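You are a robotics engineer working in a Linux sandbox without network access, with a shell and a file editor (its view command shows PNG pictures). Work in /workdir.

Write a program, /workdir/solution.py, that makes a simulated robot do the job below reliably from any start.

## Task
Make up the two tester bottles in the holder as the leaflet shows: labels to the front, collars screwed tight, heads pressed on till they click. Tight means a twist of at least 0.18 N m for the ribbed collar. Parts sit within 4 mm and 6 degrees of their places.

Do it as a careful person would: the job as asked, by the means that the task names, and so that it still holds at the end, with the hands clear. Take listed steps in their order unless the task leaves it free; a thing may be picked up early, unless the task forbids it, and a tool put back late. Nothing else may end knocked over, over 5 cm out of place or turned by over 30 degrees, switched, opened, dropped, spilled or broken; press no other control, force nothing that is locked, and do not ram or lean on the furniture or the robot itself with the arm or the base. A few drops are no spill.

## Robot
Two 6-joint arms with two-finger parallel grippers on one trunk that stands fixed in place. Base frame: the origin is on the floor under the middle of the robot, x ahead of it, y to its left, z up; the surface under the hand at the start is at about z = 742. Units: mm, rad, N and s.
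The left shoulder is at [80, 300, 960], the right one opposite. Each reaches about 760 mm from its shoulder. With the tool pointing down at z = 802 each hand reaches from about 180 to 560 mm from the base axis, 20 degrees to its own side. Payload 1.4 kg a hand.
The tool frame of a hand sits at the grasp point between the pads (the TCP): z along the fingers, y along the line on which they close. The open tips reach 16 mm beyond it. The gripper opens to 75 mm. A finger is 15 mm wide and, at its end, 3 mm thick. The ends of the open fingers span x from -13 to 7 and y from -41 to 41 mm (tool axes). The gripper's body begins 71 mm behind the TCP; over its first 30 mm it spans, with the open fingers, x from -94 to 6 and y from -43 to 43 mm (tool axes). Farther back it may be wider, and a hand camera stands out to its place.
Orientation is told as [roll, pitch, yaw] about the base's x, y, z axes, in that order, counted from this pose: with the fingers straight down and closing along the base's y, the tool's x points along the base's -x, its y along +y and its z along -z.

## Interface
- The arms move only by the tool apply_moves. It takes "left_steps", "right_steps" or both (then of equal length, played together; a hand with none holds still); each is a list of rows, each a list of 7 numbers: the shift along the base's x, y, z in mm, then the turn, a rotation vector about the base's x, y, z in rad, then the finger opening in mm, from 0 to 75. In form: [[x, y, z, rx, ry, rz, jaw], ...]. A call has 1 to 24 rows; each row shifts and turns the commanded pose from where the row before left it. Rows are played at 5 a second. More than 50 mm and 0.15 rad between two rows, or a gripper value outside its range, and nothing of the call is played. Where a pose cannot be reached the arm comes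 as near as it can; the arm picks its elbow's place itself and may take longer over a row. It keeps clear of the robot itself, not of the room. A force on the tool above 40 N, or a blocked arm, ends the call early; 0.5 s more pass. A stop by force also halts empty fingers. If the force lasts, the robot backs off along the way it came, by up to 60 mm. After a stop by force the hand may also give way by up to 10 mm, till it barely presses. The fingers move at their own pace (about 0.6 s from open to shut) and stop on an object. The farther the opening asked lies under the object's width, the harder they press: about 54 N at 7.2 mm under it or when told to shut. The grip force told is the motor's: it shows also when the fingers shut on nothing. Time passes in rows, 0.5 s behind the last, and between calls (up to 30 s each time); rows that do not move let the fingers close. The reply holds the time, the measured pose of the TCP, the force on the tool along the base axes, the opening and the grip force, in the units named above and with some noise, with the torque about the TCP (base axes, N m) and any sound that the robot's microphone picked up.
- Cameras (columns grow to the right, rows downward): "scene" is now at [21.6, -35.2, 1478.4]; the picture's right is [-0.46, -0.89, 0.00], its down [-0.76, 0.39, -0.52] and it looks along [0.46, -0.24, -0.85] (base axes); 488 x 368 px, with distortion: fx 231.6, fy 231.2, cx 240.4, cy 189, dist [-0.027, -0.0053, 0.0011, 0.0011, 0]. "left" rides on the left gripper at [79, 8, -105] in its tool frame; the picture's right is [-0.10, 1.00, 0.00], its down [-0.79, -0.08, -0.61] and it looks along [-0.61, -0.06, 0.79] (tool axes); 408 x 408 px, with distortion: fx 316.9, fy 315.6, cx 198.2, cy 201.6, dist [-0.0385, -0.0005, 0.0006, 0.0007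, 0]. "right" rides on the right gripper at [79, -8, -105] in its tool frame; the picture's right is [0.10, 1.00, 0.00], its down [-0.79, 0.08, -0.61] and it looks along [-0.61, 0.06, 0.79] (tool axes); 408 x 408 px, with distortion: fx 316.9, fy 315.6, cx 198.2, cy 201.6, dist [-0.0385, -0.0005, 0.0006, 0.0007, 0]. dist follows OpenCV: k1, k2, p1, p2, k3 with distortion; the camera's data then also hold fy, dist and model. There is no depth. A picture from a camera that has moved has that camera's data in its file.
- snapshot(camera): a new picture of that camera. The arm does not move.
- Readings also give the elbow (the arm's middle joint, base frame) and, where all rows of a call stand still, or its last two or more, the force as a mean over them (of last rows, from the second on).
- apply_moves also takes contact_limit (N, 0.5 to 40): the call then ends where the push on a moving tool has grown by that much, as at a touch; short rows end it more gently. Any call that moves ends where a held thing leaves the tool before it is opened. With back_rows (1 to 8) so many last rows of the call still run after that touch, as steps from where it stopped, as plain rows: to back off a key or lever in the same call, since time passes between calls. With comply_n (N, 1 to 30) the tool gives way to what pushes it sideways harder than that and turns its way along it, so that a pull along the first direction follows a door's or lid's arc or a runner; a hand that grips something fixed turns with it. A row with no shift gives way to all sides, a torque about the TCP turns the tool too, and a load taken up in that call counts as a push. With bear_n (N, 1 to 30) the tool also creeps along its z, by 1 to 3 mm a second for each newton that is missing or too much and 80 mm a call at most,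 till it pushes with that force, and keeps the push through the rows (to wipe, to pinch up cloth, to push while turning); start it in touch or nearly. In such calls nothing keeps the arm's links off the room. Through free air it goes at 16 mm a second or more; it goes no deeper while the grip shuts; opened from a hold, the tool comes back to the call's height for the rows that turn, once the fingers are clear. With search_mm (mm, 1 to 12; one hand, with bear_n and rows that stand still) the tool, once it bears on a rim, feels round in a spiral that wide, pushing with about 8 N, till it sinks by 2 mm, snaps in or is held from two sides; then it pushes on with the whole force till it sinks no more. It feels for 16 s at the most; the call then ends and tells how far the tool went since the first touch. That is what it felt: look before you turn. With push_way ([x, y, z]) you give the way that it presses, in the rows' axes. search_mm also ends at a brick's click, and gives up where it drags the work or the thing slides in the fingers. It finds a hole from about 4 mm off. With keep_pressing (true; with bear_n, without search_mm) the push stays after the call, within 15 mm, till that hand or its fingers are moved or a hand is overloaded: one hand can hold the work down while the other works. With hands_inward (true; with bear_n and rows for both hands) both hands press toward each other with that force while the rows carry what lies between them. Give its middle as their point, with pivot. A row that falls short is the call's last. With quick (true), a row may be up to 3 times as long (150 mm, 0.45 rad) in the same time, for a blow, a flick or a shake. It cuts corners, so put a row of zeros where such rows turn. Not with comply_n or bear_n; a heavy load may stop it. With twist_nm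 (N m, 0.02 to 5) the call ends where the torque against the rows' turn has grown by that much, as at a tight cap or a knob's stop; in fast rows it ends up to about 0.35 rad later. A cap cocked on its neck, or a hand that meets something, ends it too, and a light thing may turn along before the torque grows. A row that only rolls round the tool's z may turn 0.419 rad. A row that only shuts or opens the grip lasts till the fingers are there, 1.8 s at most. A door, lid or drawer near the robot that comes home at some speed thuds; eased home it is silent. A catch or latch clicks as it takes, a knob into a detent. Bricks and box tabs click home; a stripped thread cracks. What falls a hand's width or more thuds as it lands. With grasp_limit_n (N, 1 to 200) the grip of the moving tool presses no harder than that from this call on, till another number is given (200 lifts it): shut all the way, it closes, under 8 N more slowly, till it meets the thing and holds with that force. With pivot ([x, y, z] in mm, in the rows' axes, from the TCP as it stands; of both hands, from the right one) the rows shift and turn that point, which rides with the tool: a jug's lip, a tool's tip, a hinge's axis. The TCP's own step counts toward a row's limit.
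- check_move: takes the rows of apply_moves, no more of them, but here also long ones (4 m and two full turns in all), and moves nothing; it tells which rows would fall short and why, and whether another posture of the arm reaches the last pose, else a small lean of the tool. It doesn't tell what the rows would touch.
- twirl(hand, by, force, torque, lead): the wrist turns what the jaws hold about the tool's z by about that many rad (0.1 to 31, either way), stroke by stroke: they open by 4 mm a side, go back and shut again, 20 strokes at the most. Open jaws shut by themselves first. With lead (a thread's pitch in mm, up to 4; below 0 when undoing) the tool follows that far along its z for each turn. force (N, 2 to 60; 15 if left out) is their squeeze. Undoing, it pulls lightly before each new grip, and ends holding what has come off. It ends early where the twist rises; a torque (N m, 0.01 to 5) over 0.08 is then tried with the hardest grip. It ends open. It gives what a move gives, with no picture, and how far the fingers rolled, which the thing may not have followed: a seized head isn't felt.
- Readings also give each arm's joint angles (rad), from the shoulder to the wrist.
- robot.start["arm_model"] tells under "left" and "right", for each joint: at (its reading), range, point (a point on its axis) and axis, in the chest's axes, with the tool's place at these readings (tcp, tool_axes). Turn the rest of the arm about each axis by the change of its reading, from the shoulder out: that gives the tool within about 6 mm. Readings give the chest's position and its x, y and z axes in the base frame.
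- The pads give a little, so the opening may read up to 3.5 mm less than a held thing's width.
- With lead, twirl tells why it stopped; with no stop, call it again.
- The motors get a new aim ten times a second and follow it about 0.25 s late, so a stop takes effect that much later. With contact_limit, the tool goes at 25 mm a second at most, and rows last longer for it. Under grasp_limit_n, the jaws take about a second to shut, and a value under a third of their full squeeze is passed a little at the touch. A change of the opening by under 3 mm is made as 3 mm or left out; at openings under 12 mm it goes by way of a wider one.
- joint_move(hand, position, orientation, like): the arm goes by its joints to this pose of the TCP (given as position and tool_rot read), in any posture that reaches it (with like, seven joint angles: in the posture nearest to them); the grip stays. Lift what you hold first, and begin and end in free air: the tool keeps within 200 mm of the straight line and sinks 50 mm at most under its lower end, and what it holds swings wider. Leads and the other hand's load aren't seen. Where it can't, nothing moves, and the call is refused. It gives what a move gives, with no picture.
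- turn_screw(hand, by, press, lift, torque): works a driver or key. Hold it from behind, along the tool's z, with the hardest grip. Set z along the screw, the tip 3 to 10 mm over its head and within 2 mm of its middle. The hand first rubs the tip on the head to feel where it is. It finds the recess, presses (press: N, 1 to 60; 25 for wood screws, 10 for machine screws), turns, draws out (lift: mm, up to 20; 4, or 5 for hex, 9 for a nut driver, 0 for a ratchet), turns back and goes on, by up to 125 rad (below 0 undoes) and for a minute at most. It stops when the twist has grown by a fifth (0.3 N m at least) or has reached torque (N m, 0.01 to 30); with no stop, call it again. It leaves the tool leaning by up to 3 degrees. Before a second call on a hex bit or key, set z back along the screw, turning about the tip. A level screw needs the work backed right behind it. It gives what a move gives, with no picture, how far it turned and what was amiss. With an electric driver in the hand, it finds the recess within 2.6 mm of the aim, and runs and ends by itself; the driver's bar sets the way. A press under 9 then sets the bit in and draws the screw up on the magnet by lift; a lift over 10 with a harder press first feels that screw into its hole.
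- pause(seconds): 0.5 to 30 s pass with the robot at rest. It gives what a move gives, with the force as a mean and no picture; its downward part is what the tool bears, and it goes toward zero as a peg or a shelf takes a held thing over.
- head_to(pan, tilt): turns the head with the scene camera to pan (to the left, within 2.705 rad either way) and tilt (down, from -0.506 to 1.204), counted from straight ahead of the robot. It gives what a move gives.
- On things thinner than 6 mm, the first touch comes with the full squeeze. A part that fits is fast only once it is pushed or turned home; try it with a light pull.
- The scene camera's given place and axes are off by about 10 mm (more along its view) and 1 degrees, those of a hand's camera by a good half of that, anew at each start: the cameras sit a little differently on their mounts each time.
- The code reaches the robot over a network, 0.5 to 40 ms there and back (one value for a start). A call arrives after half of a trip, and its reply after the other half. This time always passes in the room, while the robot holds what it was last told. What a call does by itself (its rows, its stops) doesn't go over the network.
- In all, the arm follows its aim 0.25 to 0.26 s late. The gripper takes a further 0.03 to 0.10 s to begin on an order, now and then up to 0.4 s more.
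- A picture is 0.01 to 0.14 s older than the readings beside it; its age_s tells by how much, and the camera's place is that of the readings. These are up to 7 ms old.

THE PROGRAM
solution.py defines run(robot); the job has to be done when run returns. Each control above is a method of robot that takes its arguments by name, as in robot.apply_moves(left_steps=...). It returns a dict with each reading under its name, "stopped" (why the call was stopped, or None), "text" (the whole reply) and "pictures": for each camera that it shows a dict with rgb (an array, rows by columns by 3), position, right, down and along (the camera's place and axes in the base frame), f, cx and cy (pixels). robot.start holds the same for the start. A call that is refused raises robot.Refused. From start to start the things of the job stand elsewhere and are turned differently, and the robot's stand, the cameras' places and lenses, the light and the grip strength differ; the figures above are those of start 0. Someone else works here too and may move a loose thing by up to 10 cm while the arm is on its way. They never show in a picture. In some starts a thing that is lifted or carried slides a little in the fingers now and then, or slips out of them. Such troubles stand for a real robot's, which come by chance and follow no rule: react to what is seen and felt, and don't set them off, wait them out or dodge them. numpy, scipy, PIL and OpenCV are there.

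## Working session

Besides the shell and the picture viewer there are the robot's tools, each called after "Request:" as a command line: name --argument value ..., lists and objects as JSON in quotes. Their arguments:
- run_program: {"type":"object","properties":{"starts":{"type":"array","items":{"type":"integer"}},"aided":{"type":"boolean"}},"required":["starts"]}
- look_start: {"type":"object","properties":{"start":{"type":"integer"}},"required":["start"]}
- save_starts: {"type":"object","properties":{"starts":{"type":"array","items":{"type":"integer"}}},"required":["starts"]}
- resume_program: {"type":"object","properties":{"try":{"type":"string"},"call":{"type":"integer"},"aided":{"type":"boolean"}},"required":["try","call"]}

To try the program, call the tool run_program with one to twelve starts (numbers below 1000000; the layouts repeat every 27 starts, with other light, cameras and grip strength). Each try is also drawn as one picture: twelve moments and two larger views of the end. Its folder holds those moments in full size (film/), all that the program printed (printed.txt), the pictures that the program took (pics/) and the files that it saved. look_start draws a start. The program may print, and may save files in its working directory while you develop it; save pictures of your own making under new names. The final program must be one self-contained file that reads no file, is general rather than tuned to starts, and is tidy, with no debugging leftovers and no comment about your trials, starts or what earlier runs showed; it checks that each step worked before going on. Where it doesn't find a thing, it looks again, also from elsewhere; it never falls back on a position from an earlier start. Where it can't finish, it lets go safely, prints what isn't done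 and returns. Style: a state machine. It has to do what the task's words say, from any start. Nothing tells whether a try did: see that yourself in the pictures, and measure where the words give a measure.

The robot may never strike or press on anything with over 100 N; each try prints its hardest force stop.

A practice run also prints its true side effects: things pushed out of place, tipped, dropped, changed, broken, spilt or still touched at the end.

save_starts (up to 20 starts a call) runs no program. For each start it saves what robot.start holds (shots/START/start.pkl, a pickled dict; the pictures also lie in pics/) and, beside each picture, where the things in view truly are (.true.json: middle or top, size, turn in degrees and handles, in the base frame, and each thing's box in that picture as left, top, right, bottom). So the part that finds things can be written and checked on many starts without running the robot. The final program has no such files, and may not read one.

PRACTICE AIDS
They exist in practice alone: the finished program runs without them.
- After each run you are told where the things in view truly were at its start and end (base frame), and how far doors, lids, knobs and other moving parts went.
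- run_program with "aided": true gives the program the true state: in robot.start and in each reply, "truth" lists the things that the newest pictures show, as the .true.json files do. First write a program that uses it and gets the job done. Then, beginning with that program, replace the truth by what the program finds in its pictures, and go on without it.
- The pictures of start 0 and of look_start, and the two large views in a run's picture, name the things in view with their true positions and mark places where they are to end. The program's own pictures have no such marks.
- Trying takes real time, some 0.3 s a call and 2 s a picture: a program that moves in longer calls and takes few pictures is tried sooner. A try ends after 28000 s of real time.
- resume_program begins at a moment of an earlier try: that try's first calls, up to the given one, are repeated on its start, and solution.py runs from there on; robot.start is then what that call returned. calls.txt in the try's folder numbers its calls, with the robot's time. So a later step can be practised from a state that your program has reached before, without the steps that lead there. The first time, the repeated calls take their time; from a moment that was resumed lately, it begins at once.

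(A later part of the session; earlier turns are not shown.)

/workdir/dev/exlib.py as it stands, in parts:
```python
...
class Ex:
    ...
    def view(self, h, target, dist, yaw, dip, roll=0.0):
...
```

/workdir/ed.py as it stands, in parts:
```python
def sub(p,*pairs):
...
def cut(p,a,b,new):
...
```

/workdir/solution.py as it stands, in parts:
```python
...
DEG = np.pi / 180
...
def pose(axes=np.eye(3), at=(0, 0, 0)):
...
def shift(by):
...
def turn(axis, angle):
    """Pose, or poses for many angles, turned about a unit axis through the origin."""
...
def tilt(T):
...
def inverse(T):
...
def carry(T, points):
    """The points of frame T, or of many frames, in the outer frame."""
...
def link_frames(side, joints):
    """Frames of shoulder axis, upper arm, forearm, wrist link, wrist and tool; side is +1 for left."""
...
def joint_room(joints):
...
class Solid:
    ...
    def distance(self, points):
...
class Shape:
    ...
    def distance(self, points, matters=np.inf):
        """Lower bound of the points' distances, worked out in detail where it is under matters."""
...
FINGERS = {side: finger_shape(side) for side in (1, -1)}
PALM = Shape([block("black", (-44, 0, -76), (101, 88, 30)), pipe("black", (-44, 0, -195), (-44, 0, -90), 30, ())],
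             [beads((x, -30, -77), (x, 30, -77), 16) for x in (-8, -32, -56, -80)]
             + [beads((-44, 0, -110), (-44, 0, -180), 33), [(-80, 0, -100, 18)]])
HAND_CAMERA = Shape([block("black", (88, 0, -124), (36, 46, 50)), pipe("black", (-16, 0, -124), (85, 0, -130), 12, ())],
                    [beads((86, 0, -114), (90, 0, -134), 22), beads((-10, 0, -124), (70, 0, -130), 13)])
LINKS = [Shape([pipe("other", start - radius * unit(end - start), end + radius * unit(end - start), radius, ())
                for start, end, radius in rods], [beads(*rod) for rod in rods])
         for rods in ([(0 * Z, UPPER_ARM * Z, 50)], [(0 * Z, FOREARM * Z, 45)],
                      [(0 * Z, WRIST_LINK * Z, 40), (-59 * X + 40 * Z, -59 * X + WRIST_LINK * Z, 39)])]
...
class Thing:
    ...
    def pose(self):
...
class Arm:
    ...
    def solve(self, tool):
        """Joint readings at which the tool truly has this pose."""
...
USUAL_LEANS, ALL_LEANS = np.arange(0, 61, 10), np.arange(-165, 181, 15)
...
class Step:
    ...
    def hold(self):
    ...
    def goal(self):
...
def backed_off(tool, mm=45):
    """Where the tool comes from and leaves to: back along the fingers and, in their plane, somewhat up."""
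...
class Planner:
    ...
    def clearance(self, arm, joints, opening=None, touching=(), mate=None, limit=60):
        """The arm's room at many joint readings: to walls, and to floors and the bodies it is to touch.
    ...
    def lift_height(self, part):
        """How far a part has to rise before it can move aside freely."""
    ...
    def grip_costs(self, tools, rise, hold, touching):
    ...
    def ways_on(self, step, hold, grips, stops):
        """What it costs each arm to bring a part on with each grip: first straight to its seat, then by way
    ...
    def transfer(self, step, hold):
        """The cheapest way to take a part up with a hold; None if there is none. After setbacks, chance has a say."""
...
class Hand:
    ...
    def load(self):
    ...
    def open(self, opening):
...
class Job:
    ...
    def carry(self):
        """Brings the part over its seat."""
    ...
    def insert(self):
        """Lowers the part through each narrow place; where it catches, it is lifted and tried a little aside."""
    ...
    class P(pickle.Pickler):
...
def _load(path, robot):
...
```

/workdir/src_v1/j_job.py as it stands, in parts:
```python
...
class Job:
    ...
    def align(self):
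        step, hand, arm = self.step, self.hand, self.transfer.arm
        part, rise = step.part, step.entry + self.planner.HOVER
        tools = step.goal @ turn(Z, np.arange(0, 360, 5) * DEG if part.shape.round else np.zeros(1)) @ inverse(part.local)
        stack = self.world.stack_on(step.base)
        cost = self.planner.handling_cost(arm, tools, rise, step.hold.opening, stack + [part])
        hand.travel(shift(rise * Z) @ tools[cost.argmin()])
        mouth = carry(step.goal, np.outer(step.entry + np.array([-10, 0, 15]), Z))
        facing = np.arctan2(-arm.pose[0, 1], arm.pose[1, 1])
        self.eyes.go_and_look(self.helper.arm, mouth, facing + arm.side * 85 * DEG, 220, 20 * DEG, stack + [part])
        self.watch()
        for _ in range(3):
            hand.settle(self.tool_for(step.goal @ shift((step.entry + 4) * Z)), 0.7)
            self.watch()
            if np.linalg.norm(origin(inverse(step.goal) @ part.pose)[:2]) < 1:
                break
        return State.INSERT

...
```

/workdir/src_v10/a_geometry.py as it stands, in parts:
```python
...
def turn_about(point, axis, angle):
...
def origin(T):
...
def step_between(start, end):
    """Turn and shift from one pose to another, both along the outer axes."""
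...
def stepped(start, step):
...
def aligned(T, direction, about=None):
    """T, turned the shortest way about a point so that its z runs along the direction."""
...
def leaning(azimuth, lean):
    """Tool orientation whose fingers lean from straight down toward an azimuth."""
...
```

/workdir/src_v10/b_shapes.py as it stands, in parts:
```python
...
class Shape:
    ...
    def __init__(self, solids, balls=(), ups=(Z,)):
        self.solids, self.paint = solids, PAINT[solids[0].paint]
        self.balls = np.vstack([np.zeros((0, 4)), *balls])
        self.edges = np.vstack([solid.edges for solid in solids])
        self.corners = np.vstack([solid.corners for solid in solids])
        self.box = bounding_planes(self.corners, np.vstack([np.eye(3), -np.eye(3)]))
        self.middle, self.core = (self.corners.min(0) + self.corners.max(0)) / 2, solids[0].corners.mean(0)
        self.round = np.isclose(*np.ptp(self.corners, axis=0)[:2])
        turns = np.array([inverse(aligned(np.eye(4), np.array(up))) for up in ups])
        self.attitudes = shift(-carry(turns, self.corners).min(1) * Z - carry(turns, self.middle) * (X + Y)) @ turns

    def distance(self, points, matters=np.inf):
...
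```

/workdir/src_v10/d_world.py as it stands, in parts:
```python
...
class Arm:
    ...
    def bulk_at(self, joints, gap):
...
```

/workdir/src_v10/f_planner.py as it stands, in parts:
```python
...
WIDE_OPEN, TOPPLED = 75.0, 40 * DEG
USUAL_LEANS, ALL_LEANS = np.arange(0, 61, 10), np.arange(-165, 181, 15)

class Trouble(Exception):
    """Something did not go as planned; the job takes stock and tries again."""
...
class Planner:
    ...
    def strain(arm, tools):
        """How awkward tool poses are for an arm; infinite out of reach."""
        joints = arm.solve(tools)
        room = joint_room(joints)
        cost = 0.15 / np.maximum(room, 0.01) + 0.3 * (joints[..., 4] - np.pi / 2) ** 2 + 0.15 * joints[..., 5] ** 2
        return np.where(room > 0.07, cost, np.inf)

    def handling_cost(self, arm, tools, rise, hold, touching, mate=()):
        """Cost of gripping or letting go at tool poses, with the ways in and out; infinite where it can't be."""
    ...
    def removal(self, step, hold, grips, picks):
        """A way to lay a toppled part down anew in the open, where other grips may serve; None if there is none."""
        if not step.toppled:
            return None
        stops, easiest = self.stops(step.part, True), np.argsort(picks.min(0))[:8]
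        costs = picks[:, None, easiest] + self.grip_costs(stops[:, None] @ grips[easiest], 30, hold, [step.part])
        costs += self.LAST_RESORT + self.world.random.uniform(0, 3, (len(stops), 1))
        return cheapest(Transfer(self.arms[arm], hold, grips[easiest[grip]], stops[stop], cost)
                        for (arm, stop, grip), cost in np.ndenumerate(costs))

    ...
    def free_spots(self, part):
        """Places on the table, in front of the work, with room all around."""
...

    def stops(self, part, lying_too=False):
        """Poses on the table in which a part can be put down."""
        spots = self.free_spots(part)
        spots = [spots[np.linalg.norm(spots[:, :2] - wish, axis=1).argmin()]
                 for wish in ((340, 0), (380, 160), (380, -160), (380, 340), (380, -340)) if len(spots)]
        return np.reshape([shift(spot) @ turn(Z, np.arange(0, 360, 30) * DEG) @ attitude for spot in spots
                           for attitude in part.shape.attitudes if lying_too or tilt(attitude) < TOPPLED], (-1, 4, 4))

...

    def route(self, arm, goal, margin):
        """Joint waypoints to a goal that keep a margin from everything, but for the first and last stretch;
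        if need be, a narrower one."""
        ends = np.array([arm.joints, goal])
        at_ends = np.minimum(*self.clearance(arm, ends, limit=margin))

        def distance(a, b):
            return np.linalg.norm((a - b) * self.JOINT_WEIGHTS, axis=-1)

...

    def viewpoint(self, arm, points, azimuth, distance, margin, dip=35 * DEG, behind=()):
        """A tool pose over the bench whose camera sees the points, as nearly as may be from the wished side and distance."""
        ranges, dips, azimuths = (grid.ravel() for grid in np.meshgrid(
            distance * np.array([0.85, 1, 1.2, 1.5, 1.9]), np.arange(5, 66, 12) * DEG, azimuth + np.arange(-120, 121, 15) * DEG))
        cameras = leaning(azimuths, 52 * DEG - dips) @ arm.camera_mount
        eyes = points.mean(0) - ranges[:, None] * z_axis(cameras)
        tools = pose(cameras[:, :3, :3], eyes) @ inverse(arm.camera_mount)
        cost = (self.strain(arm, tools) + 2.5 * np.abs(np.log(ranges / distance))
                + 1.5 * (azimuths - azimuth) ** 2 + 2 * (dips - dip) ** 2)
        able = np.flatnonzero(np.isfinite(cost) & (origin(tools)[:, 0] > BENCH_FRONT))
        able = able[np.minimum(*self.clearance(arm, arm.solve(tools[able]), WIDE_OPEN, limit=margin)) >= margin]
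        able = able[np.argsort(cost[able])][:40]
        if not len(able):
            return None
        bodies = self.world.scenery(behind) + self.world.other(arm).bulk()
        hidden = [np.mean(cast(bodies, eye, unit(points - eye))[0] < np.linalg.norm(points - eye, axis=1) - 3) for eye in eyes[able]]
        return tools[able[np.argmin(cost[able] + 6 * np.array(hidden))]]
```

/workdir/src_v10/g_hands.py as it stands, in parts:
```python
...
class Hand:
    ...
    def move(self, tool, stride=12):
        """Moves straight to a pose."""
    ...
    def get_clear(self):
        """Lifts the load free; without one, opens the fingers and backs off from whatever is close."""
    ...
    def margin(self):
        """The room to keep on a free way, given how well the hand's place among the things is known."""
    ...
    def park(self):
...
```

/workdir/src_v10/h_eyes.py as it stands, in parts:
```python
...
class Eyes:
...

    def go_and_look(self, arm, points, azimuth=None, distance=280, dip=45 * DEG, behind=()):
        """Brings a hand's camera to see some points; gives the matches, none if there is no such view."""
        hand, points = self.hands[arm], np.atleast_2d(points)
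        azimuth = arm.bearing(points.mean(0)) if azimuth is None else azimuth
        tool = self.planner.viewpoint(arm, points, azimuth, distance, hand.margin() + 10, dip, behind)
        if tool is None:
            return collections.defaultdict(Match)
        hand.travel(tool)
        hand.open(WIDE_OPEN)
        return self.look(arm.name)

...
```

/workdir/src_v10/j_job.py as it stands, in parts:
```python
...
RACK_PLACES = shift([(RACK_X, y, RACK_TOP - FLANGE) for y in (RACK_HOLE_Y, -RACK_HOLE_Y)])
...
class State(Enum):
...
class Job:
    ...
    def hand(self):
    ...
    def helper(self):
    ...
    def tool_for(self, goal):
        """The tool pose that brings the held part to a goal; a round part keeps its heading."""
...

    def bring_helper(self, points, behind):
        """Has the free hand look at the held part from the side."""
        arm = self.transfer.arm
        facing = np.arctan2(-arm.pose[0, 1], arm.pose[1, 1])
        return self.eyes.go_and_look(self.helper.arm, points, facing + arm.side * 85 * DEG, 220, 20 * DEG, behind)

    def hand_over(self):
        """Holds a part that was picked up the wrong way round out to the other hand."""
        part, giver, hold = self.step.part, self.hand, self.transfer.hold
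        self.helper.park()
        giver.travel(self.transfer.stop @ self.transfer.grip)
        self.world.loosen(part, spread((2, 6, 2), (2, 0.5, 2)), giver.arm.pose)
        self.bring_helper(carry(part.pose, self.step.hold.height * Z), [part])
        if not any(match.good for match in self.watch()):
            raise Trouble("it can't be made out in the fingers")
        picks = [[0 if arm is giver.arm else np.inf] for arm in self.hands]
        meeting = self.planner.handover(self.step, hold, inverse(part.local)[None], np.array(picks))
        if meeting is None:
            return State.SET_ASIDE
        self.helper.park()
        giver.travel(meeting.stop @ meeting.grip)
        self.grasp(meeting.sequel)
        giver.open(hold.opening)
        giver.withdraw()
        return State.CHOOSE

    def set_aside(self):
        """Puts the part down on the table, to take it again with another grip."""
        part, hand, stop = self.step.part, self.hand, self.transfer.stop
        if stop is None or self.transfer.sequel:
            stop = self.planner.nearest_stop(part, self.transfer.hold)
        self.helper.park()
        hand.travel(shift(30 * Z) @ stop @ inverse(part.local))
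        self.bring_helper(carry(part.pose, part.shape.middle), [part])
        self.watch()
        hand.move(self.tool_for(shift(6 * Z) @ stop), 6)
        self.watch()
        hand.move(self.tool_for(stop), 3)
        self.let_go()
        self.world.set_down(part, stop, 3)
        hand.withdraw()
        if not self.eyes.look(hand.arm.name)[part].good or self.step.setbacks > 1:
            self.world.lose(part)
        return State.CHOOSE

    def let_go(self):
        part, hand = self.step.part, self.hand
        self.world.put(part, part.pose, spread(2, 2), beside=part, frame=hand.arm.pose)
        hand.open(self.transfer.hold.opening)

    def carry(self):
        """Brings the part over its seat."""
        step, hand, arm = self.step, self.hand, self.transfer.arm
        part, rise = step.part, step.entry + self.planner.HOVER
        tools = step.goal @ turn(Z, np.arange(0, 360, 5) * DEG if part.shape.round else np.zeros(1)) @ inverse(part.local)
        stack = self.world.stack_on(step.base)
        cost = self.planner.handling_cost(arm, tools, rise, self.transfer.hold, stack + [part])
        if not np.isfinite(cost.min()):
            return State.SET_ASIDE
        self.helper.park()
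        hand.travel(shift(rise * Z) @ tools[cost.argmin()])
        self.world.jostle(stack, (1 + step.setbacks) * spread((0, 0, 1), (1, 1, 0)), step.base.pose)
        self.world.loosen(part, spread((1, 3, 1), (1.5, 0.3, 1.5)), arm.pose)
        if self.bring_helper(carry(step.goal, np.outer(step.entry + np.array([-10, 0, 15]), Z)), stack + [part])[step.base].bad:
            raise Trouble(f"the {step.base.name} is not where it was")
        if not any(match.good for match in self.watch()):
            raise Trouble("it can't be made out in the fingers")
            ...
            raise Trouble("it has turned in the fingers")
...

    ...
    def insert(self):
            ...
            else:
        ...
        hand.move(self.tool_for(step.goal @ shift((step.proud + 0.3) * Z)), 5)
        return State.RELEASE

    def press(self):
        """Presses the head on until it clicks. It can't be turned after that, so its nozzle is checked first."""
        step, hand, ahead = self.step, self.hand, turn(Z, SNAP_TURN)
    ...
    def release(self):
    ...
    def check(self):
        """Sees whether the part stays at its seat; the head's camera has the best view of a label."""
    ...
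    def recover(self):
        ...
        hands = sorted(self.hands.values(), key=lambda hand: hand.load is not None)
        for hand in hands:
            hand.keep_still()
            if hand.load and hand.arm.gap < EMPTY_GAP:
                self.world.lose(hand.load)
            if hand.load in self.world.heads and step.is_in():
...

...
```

Request:
run_program --starts '[309]' --aided true

```text
start 309: the program ran to its end; ended at 229 s after 177 calls; force stops 0; side effects: tester pump1 is still touched; picture: runs/059_start309/film.png
truly, at the start (base frame, mm): green bottle middle [489.0, 329.0, 832.0], turned -88.0 degrees; green neck ring middle [357.0, 357.0, 755.0], turned 15.0 degrees; pump middle [559.0, -69.0, 857.0], turned -73.0 degrees; pink bottle middle [499.0, 462.0, 832.0], turned -95.0 degrees; pink neck ring middle [434.0, 357.0, 758.0], turned -95.0 degrees; pump middle [579.0, -136.0, 857.0], turned -73.0 degrees; ribbed collar middle [478.0, -40.0, 762.0], turned 88.0 degrees; pump head middle [479.0, -155.0, 763.0], turned -73.0 degrees; ribbed collar middle [477.0, -103.0, 762.0], turned -73.0 degrees; pump head middle [494.0, -203.0, 763.0], turned -73.0 degrees; pump board middle [523.0, -117.0, 828.0], turned -73.0 degrees; bottle board middle [448.0, 378.0, 748.0], turned -88.0 degrees; teal t-shirt middle [782.0, -280.0, 772.0], its own corners (two of the hem, then the upper outer ends) [[848.0, -286.0, 745.0], [803.0, -205.0, 745.0], [769.0, -184.0, 745.0], [841.0, -352.0, 745.0]], the middle of its top edge [681.0, -277.0, 746.0], 20% lying open
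truly, at the end (base frame, mm): green bottle middle [447.0, 180.0, 836.0], turned -80.0 degrees; green neck ring middle [446.0, 179.0, 890.0], turned -13.0 degrees; pump middle [558.0, -69.0, 1021.0], turned -73.0 degrees; pink bottle middle [465.0, 81.0, 836.0], turned -79.0 degrees; pink neck ring middle [465.0, 82.0, 890.0], turned -133.0 degrees; pump middle [579.0, -136.0, 857.0], turned -73.0 degrees; ribbed collar middle [478.0, -40.0, 762.0], turned 88.0 degrees; pump head middle [479.0, -155.0, 763.0], turned -73.0 degrees; ribbed collar middle [477.0, -103.0, 762.0], turned -73.0 degrees; pump head middle [494.0, -203.0, 763.0], turned -73.0 degrees; pump board middle [523.0, -117.0, 828.0], turned -73.0 degrees; tester leaflet middle [789.0, 68.0, 876.0], turned -77.0 degrees; bottle board middle [448.0, 378.0, 748.0], turned -88.0 degrees; bottle holder middle [451.0, 130.0, 770.0], turned -79.0 degrees; teal t-shirt middle [782.0, -280.0, 772.0], its own corners (two of the hem, then the upper outer ends) [[848.0, -286.0, 745.0], [803.0, -205.0, 745.0], [769.0, -184.0, 745.0], [841.0, -352.0, 745.0]], the middle of its top edge [681.0, -277.0, 746.0], 20% lying open
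pump for the green bottle: no room to put the pump down
```

```bash
cd /workdir && tail -22 runs/059_start309/log.txt | cut -c1-260; ls runs/059_start309/st/c1[67]*; cat > /tmp/t.py <<'E'
import sys,glob,pickle; sys.path.insert(0,'/workdir')
import solution as S
from solution import *
s=pickle.load(open(sorted(glob.glob('/workdir/shots/*/start.pkl'))[0],'rb')); print(s['arm_model']['right']['range'])
np.set_printoptions(precision=2)
d='/workdir/runs/059_start309/st/'
key=lambda f:int(f.split('/c')[-1].split('_')[0])
job=S._load(max(glob.glob(d+'c*_PICK.job'),key=key),None); P=job.planner; step=job.step; hold=step.hold
grips=hold.grips(USUAL_LEANS)
picks=P.grip_costs(step.part.pose@grips,P.lift_height(step.part),hold,[step.part]); print('lift',P.lift_height(step.part)); print('picks',picks.min(2))
print('seats',P.ways_on(step,hold,grips,[])[0].min(2))
picks=P.grip_costs(job.world.pumps[1].pose@grips,P.lift_height(step.part),hold,[job.world.pumps[1]]); print('picks2',picks.min(2))
job=S._load(max(glob.glob(d+'c*_CARRY.job'),key=key),None); P=job.planner; step=job.step; arm=job.transfer.arm
print(job.transfer.cost,job.transfer.stop,tilt(job.transfer.grip)/DEG,tilt(step.part.local)/DEG)
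for nm,g in (('plan',job.transfer.grip),('real',inverse(step.part.local))):
  tools=step.goal@turn(Z,np.arange(0,360,5)*DEG)@g
  rise=step.entry+P.HOVER
  ways=np.stack([backed_off(tools,20),backed_off(tools),*(shift(h*Z)@tools for h in np.linspace(0,rise,5))])
  room=joint_room(arm.solve(ways)).min(0); i=room.argmax(); print(nm,room[i-3:i+4]); print(arm.solve(ways[:,i]))
E
python3 /tmp/t.py
```

```text
  p80 l ho98:86 pubo303:84 grbo56:91 pibo304:92 grri30:86 piri107:93 pu125:82 co072:80 co182:78 he053:79 he143:97 seat[ 0.1  0.3 -1.8] ax[-0.4  1. ] btilt0.0 T[11.9  6.   0.9] T[11.8  6.7  0.7]
== CHOOSE step3 pink ring call165 cpu45
  p81 s ho160:57 bobo54:97 pubo9:74 grbo25:70 pibo39:72 grri1:82 piri15:53 pu05:83 pu17:95 T[11.3  4.8  2.4] T[11.9  5.9  1.8]
== PICK step4 pump call166 cpu45
   c167 t218 l n15 d[-232.3  415.9   90.4] r[ 0.2  5.5 80.2] j52  -> [ 222.3  503.5 1041.2] F[ 0.9  1.1 -0.6] M[0.07, 0.01, -0.03] g52.4/0.0  
      lag [-0.7 -1.  -2. ] [-2.7  1.8  5.7  1.2 -5.4 -2.7]
   c168 t219 r n2 d[0. 0. 0.] r[0. 0. 0.] j27  -> [375.7  -5.  924.1] F[1.9 0.7 0.6] M[0.01, 0.02, -0.01] g27.5/0.0  
   c169 t221 r n6 d[155.7 -78.9  46. ] r[  7.1 -11.  -13.5] j27  -> [531.6 -82.6 970.5] F[-2.8 -1.5 -0.8] M[0.01, -0.02, -0.06] g27.5/0.1  
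  p82 r pubo168:92 pu0159:81 pu1142:91 T[11.3  5.   2.2] T[11.9  5.9  1.7]
   c171 t222 r n4 d[ 14.1   9.6 -21.3] r[ 0.1 -0.   0.4] j27  -> [545.3 -73.2 948.6] F[-3.  -2.4  0.9] M[0.0, 0.03, 0.01] g27.5/0.0  
  p83 r pubo170:93 pu0189:87 pu1173:91 T[11.3  5.   2.2] T[11.9  5.9  1.6]
   c173 t224 r n4 d[ 10.2   5.1 -13.8] r[ 0.  -0.2  0. ] j27  -> [555.4 -68.6 934.7] F[-4.  -2.2 -0.4] M[0.04, 0.03, 0.01] g27.5/0.0  
  p84 r pubo171:87 pu0195:81 pu1175:83 T[11.3  5.   2.2] T[11.9  5.9  1.6]
   c175 t226 r n3 d[0. 0. 0.] r[0. 0. 0.] j0 {'grasp_limit_n': 20} -> [556.4 -68.9 935.6] F[-0.3 -1.   0.1] M[-0.03, 0.07, 0.03] g11.2/19.7  
   c176 t229 r n15 d[  0.5  -1.6 165.9] r[ 0.  -0.1 -0.2] j0  -> [ 556.1  -70.  1099.7] F[-4.4 -1.7 -3. ] M[0.03, -0.08, -0.03] g11.2/19.3  
== CHOOSE step4 pump call176 cpu46
  p85 s ho187:65 bobo89:97 pubo204:86 grbo60:71 pibo65:72 grri16:63 piri18:82 pu029:74 pu128:87 co023:82 co123:82 he014:96 he121:93 inhand[ 0.4 -0.1  6.5] a[-48.6   1.6] T[15.6  4.8  1.8] T[11.9  6.   1.6]
== CARRY step4 pump call177 cpu47
== SET_ASIDE step4 pump call177 cpu47
!! Trouble no room to put the pump down
== RECOVER step4 pump call177 cpu47
end calls177 pics85 cpu47
runs/059_start309/st/c161_RELEASE.job
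runs/059_start309/st/c163_CHECK.job
runs/059_start309/st/c165_CHOOSE.job
runs/059_start309/st/c166_PICK.job
runs/059_start309/st/c176_CHOOSE.job
runs/059_start309/st/c177_CARRY.job
runs/059_start309/st/c177_RECOVER.job
runs/059_start309/st/c177_SET_ASIDE.job
[[-2.58309, 3.01942], [-1.53589, 2.05949], [0.0, 0.0], [0.03491, 3.05433], [-1.53589, 1.53589], [0.03491, 3.10669], [-2.05949, 2.05949]]
lift 165.0
picks [[ inf  inf  inf  inf  inf  inf 1.89]
 [ inf  inf  inf  inf  inf 1.54 1.21]]
seats [[ inf  inf  inf 1.   0.67 0.59 0.65]
 [ inf  inf  inf  inf  inf  inf 1.19]]
picks2 [[ inf  inf  inf  inf  inf  inf  inf]
 [ inf  inf  inf  inf  inf 1.48 1.19]]
2.963560171119389 None 119.99999999993386 121.97786498633855
plan [0.05 0.13 0.17 0.19 0.18 0.15 0.09]
[[ 0.9   0.61  1.46  0.01  1.6  -0.01]
 [ 0.9   0.53  1.51  0.04  1.6  -0.01]
 [ 0.9   0.67  1.42 -0.01  1.6  -0.01]
 [ 0.9   0.63  1.32  0.13  1.6  -0.01]
 [ 0.9   0.62  1.18  0.28  1.6  -0.01]
 [ 0.9   0.64  0.99  0.45  1.6  -0.01]
 [ 0.9   0.72  0.69  0.67  1.6  -0.01]]
real [-0.26 -0.12 -0.04 -0.02 -0.05 -0.14 -0.26]
[[0.89 0.62 1.4  0.09 1.58 0.02]
 [0.89 0.55 1.45 0.12 1.58 0.01]
 [0.9  0.69 1.36 0.06 1.58 0.02]
 [0.89 0.66 1.25 0.21 1.58 0.02]
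 [0.89 0.65 1.1  0.36 1.58 0.01]
 [0.89 0.68 0.88 0.55 1.58 0.01]
 [0.89 0.81 0.48 0.82 1.58 0.01]]
```

```bash
cd /workdir && cat > /tmp/t.py <<'E'
import sys,glob,pickle,re; sys.path.insert(0,'/workdir')
import solution as S
from solution import *
def parts(side,q,gap):
    _,*links,tool=link_frames(side,np.array(q))
    return [('f+',FINGERS[1],tool@shift(gap/2*Y)),('f-',FINGERS[-1],tool@shift(-gap/2*Y)),('palm',PALM,tool),('cam',HAND_CAMERA,tool)]+[(f'l{i}',l,f) for i,(l,f) in enumerate(zip(LINKS,links))]
def gaps(A,B):
    out=[]
    for n,s,T in A:
        c=carry(T,s.balls[:,:3])
        for m,u,V in B:
            e=carry(V,u.balls[:,:3])
            out.append(((np.linalg.norm(c[:,None]-e,axis=-1)-s.balls[:,3,None]-u.balls[:,3]).min().round(1),n,m,(u.distance(carry(inverse(V),c))-s.balls[:,3]).min().round(1)))
    return sorted(out)
if __name__=='__main__':
  for g in gaps(parts(1,[0.15,0.449,1.389,1.114,0.75,-1.286],75),parts(-1,[0.878,0.634,1.215,0.805,2.386,0.831],23))[:5]: print(*g)
  R=[]
  for f in glob.glob('runs/05[34]*/st/c*_RELEASE.job'):
    job=S._load(f,None); l,r=job.world.arms.values()
    g=gaps(parts(1,l.joints,l.gap),parts(-1,r.joints,r.gap))[0]
    R.append((*g,job.planner.clearance(l,l.joints,touching=job.world.things,limit=200)[0].round(),f,job.step.part.name))
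  for r in sorted(R)[:25]: print(*r)
  print(len(R))
E
cp /tmp/t.py dev/gaps.py; python3 /tmp/t.py
```

```text
7.4 f- l2 3.9
22.1 palm l2 11.0
45.1 f- palm 32.8
55.3 palm palm 46.5
62.6 f- f+ 39.2
5.6 f- palm 4.8 -1.0 runs/054_start229/st/c210_RELEASE.job pump
6.1 f- palm 4.9 9.0 runs/054_start237/st/c221_RELEASE.job pump
7.7 f- l2 -2.0 7.0 runs/054_start9118/st/c282_RELEASE.job pump
8.9 f- palm 3.2 9.0 runs/054_start231/st/c279_RELEASE.job pump
9.9 f- palm 8.1 16.0 runs/054_start233/st/c202_RELEASE.job pump
11.8 f- palm 6.3 13.0 runs/054_start9118/st/c228_RELEASE.job pump
12.6 f- palm 5.9 10.0 runs/054_start230/st/c208_RELEASE.job pump
15.5 f- l2 9.7 16.0 runs/054_start231/st/c326_RELEASE.job pump
15.5 f- palm 16.0 13.0 runs/054_start237/st/c267_RELEASE.job pump
17.5 f- palm 12.4 19.0 runs/054_start235/st/c213_RELEASE.job pump
19.0 f- palm 17.7 16.0 runs/054_start234/st/c211_RELEASE.job pump
24.4 f- palm 21.6 17.0 runs/054_start223/st/c200_RELEASE.job pump
25.6 f- palm 17.8 13.0 runs/054_start236/st/c204_RELEASE.job pump
28.2 l2 f+ 19.9 12.0 runs/054_start9118/st/c151_RELEASE.job green ring
28.3 l2 f+ 23.7 12.0 runs/054_start236/st/c167_RELEASE.job pink ring
29.3 f- l2 28.3 23.0 runs/054_start232/st/c255_RELEASE.job pump
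29.9 f- l2 23.7 29.0 runs/054_start233/st/c244_RELEASE.job pump
30.2 f- l2 24.5 19.0 runs/054_start236/st/c253_RELEASE.job pump
31.1 f- palm 30.9 26.0 runs/054_start221/st/c213_RELEASE.job pump
31.5 l2 f+ 3.9 9.0 runs/054_start237/st/c320_RELEASE.job collar
33.2 f- l2 18.4 15.0 runs/054_start237/st/c554_RELEASE.job head
34.4 f- palm 24.9 26.0 runs/054_start229/st/c269_RELEASE.job pump
35.3 f- palm 28.0 22.0 runs/054_start232/st/c217_RELEASE.job pump
36.1 f- l2 35.4 36.0 runs/054_start231/st/c485_RELEASE.job collar
37.3 f- l2 37.0 36.0 runs/054_start231/st/c382_RELEASE.job collar
119
```

```bash
cd /workdir && cat > /tmp/p.py <<'E'
from ed import sub,cut
sub('src/b_shapes.py',
"""        turns = np.array([inverse(aligned(np.eye(4), np.array(up))) for up in ups])
        self.attitudes = shift(-carry(turns, self.corners).min(1) * Z - carry(turns, self.middle) * (X + Y)) @ turns
""",'''        self.attitudes = self.grounded(np.array([inverse(aligned(np.eye(4), np.array(up))) for up in ups]))

    def grounded(self, poses):
        """Poses shifted so that the shape touches the plane z = 0 with its middle over the origin."""
        return shift(-carry(poses, self.corners).min(1) * Z - carry(poses, self.middle) * (X + Y)) @ poses
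''')
sub('src/f_planner.py',
"np.arange(0, 61, 10), np.arange(-165","np.arange(0, 71, 10), np.arange(-165",
'''        """How awkward tool poses are for an arm; infinite out of reach."""''',
'''        """How awkward tool poses are for an arm, above all with a nearly straight elbow; infinite out of reach."""''',
"""        return np.where(room > 0.07, cost, np.inf)""",
"""        return np.where(room > 0.07, cost + 10 * np.maximum(0.85 - joints[..., 2], 0), np.inf)""",
"self.stops(step.part, True), np.argsort","self.stops(step.part, step.part.shape.attitudes), np.argsort",
"""dip=35 * DEG, behind=()):""","""dip, behind, mate):""",
"""WIDE_OPEN, limit=margin)) >= margin]""","""WIDE_OPEN, mate=mate, limit=margin)) >= margin]""")
cut('src/f_planner.py',"    def stops(self, part","    def route(self",'''    def stops(self, part, attitudes=None):
        """Poses on the table in which a part can be put down: upright, unless attitudes are given."""
        if attitudes is None:
            attitudes = [attitude for attitude in part.shape.attitudes if tilt(attitude) < TOPPLED]
        spots = self.free_spots(part)
        spots = [spots[np.linalg.norm(spots[:, :2] - wish, axis=1).argmin()]
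                 for wish in ((340, 0), (380, 160), (380, -160), (380, 340), (380, -340)) if len(spots)]
        return np.reshape([shift(spot) @ turn(Z, np.arange(0, 360, 30) * DEG) @ attitude
                           for spot in spots for attitude in attitudes], (-1, 4, 4))

    def nearest_stop(self, part, hold):
        """The pose on the table, or just over it, that a held part is most easily put down in. If the grip allows
        none in which it rests, the one from which it sinks least."""
        shape = part.shape
        askew = shape.grounded(leaning(0, ALL_LEANS * DEG) @ part.local)
        for attitudes in (shape.attitudes, askew):
            stops = np.vstack([shift(height * Z) @ self.stops(part, attitudes) for height in (0, 4, 10)])
            cost = self.handling_cost(part.hand, stops @ inverse(part.local), 30, hold, [part])
            cost += carry(stops, shape.middle)[:, 2] if attitudes is askew else 10 * tilt(stops) + carry(stops, shape.corners)[..., 2].min(1)
            if np.isfinite(cost).any():
                return stops[cost.argmin()]
        raise Trouble(f"no room to put the {part.name} down")

''')
sub('src/h_eyes.py',
'''dip=45 * DEG, behind=()):
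        """Brings a hand's camera to see some points; gives the matches, none if there is no such view."""''',
'''dip=45 * DEG, behind=(), mate=None):
        """Brings a hand's camera to see some points; gives the matches, none if there is no such view.
        The mate are the other arm's bodies, if it is going to move."""''',
"hand.margin() + 10, dip, behind)","hand.margin() + 10, dip, behind, mate)")
cut('src/j_job.py',"    def bring_helper(self","    def hand_over(self",'''    def bring_helper(self, points, behind, goal):
        """Has the free hand look at the held part from the side, clear of the working arm's way to a goal and back."""
        arm, tool = self.transfer.arm, self.tool_for(goal)
        tools = [*stepped(arm.pose, np.linspace(0, 1, 5)[:, None] * step_between(arm.pose, tool)), backed_off(tool),
                 *turn_about(origin(tool), Z, np.array([-4, 4]) * DEG) @ tool]
        swept = [body for joints in arm.solve(np.array(tools)) for body in arm.bulk_at(joints, self.transfer.hold.opening)]
        facing = np.arctan2(-arm.pose[0, 1], arm.pose[1, 1])
        return self.eyes.go_and_look(self.helper.arm, points, facing + arm.side * 85 * DEG, 220, 20 * DEG, behind, swept)

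''')
sub('src/j_job.py',
"self.step.hold.height * Z), [part])","self.step.hold.height * Z), [part], part.pose)",
"self.bring_helper(carry(part.pose, part.shape.middle), [part])","self.bring_helper(carry(part.pose, part.shape.middle), [part], stop)",
"""        if self.bring_helper(carry(step.goal, np.outer(step.entry + np.array([-10, 0, 15]), Z)), stack + [part])[step.base].bad:
""","""        mouth = carry(step.goal, np.outer(step.entry + np.array([-10, 0, 15]), Z))
        if self.bring_helper(mouth, stack + [part], step.goal)[step.base].bad:
""",
"""        if stop is None or self.transfer.sequel:
            stop =""","""        if stop is None or self.transfer.sequel:
            if part in self.world.pumps and not self.transfer.hold.spare and self.hang_up():
                return State.CHOOSE
            stop =""",
"""    def let_go(self):""",'''    def hang_up(self):
        """Puts a pump back into its rack; tells whether the hand could reach that."""
        step, world = self.step, self.world
        self.step = replace(step, base=world.pump_board, seat=RACK_PLACES[world.pumps.index(step.part)])
        try:
            if self.carry() is State.INSERT:
                self.insert()
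                self.release()
                self.check()
        finally:
            self.step = step
        return not step.part.hand

    def let_go(self):''',
"""                return State.RELEASE
            hand.get_clear()
""","""                return State.RELEASE
            with contextlib.suppress(Trouble):
                hand.get_clear()
""",
"""        for hand in hands:
            hand.park()
        return self.fallback""","""        for hand in hands:
            if not hand.load:
                hand.park()
        return self.fallback""")
E
PYTHONPATH=. python3 /tmp/p.py; grep -n "viewpoint(\|stops(" src/*.py; grep -n "def stack_on" -A8 src/d_world.py
cat > dev/e19.py <<'E'
RESUME='/workdir/runs/059_start309/st/c177_CARRY.job'
STOP=lambda job,i: i==6
E
./mk.sh dev/e19.py
```

```text
src/f_planner.py:220:            stops = self.stops(part)
src/f_planner.py:232:        stops, easiest = self.stops(step.part, step.part.shape.attitudes), np.argsort(picks.min(0))[:8]
src/f_planner.py:251:        part, stops, takes, options = step.part, self.stops(step.part), step.hold.grips(USUAL_LEANS), []
src/f_planner.py:329:    def stops(self, part, attitudes=None):
src/f_planner.py:345:            stops = np.vstack([shift(height * Z) @ self.stops(part, attitudes) for height in (0, 4, 10)])
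src/f_planner.py:397:    def viewpoint(self, arm, points, azimuth, distance, margin, dip, behind, mate):
src/h_eyes.py:115:        tool = self.planner.viewpoint(arm, points, azimuth, distance, hand.margin() + 10, dip, behind, mate)
168:    def stack_on(self, base):
169-        """A base with the parts that stand in line with it."""
170-        return [thing for thing in self.things if thing.known and not thing.hand
171-                and np.linalg.norm((origin(thing.pose) - origin(base.pose))[:2]) < 15]
172-
173-    def remember(self):
174-        return self.state.copy(), self.covariance.copy(), [(t.nominal, t.hand, t.known) for t in self.things]
175-
176-    def recall(self, memory):
```

Request:
resume_program --try "059_start309" --call 177 --aided true

```text
start 309: the program ran to its end; ended at 360 s after 135 calls; force stops 0; side effects: none; picture: runs/060_start309/film.png
truly, at the start (base frame, mm): green bottle middle [489.0, 329.0, 832.0], turned -88.0 degrees; green neck ring middle [357.0, 357.0, 755.0], turned 15.0 degrees; pump middle [559.0, -69.0, 857.0], turned -73.0 degrees; pink bottle middle [499.0, 462.0, 832.0], turned -95.0 degrees; pink neck ring middle [434.0, 357.0, 758.0], turned -95.0 degrees; pump middle [579.0, -136.0, 857.0], turned -73.0 degrees; ribbed collar middle [478.0, -40.0, 762.0], turned 88.0 degrees; pump head middle [479.0, -155.0, 763.0], turned -73.0 degrees; ribbed collar middle [477.0, -103.0, 762.0], turned -73.0 degrees; pump head middle [494.0, -203.0, 763.0], turned -73.0 degrees; pump board middle [523.0, -117.0, 828.0], turned -73.0 degrees; bottle board middle [448.0, 378.0, 748.0], turned -88.0 degrees; teal t-shirt middle [782.0, -280.0, 772.0], its own corners (two of the hem,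 then the upper outer ends) [[848.0, -286.0, 745.0], [803.0, -205.0, 745.0], [769.0, -184.0, 745.0], [841.0, -352.0, 745.0]], the middle of its top edge [681.0, -277.0, 746.0], 20% lying open
truly, at the end (base frame, mm): green bottle middle [447.0, 180.0, 836.0], turned -80.0 degrees; green neck ring middle [447.0, 179.0, 890.0], turned -13.0 degrees; pump middle [447.0, 180.0, 861.0], turned -49.0 degrees; pink bottle middle [465.0, 81.0, 836.0], turned -79.0 degrees; pink neck ring middle [465.0, 82.0, 890.0], turned -133.0 degrees; pump middle [465.0, 81.0, 861.0], turned -44.0 degrees; ribbed collar middle [478.0, -40.0, 762.0], turned 88.0 degrees; pump head middle [479.0, -155.0, 763.0], turned -73.0 degrees; ribbed collar middle [477.0, -103.0, 762.0], turned -73.0 degrees; pump head middle [494.0, -203.0, 763.0], turned -73.0 degrees; bottle holder middle [451.0, 130.0, 770.0], turned -79.0 degrees; pump board middle [523.0, -117.0, 828.0], turned -73.0 degrees; bottle board middle [448.0, 378.0, 748.0], turned -88.0 degrees; tester leaflet middle [789.0, 68.0, 876.0], turned -77.0 degrees
```

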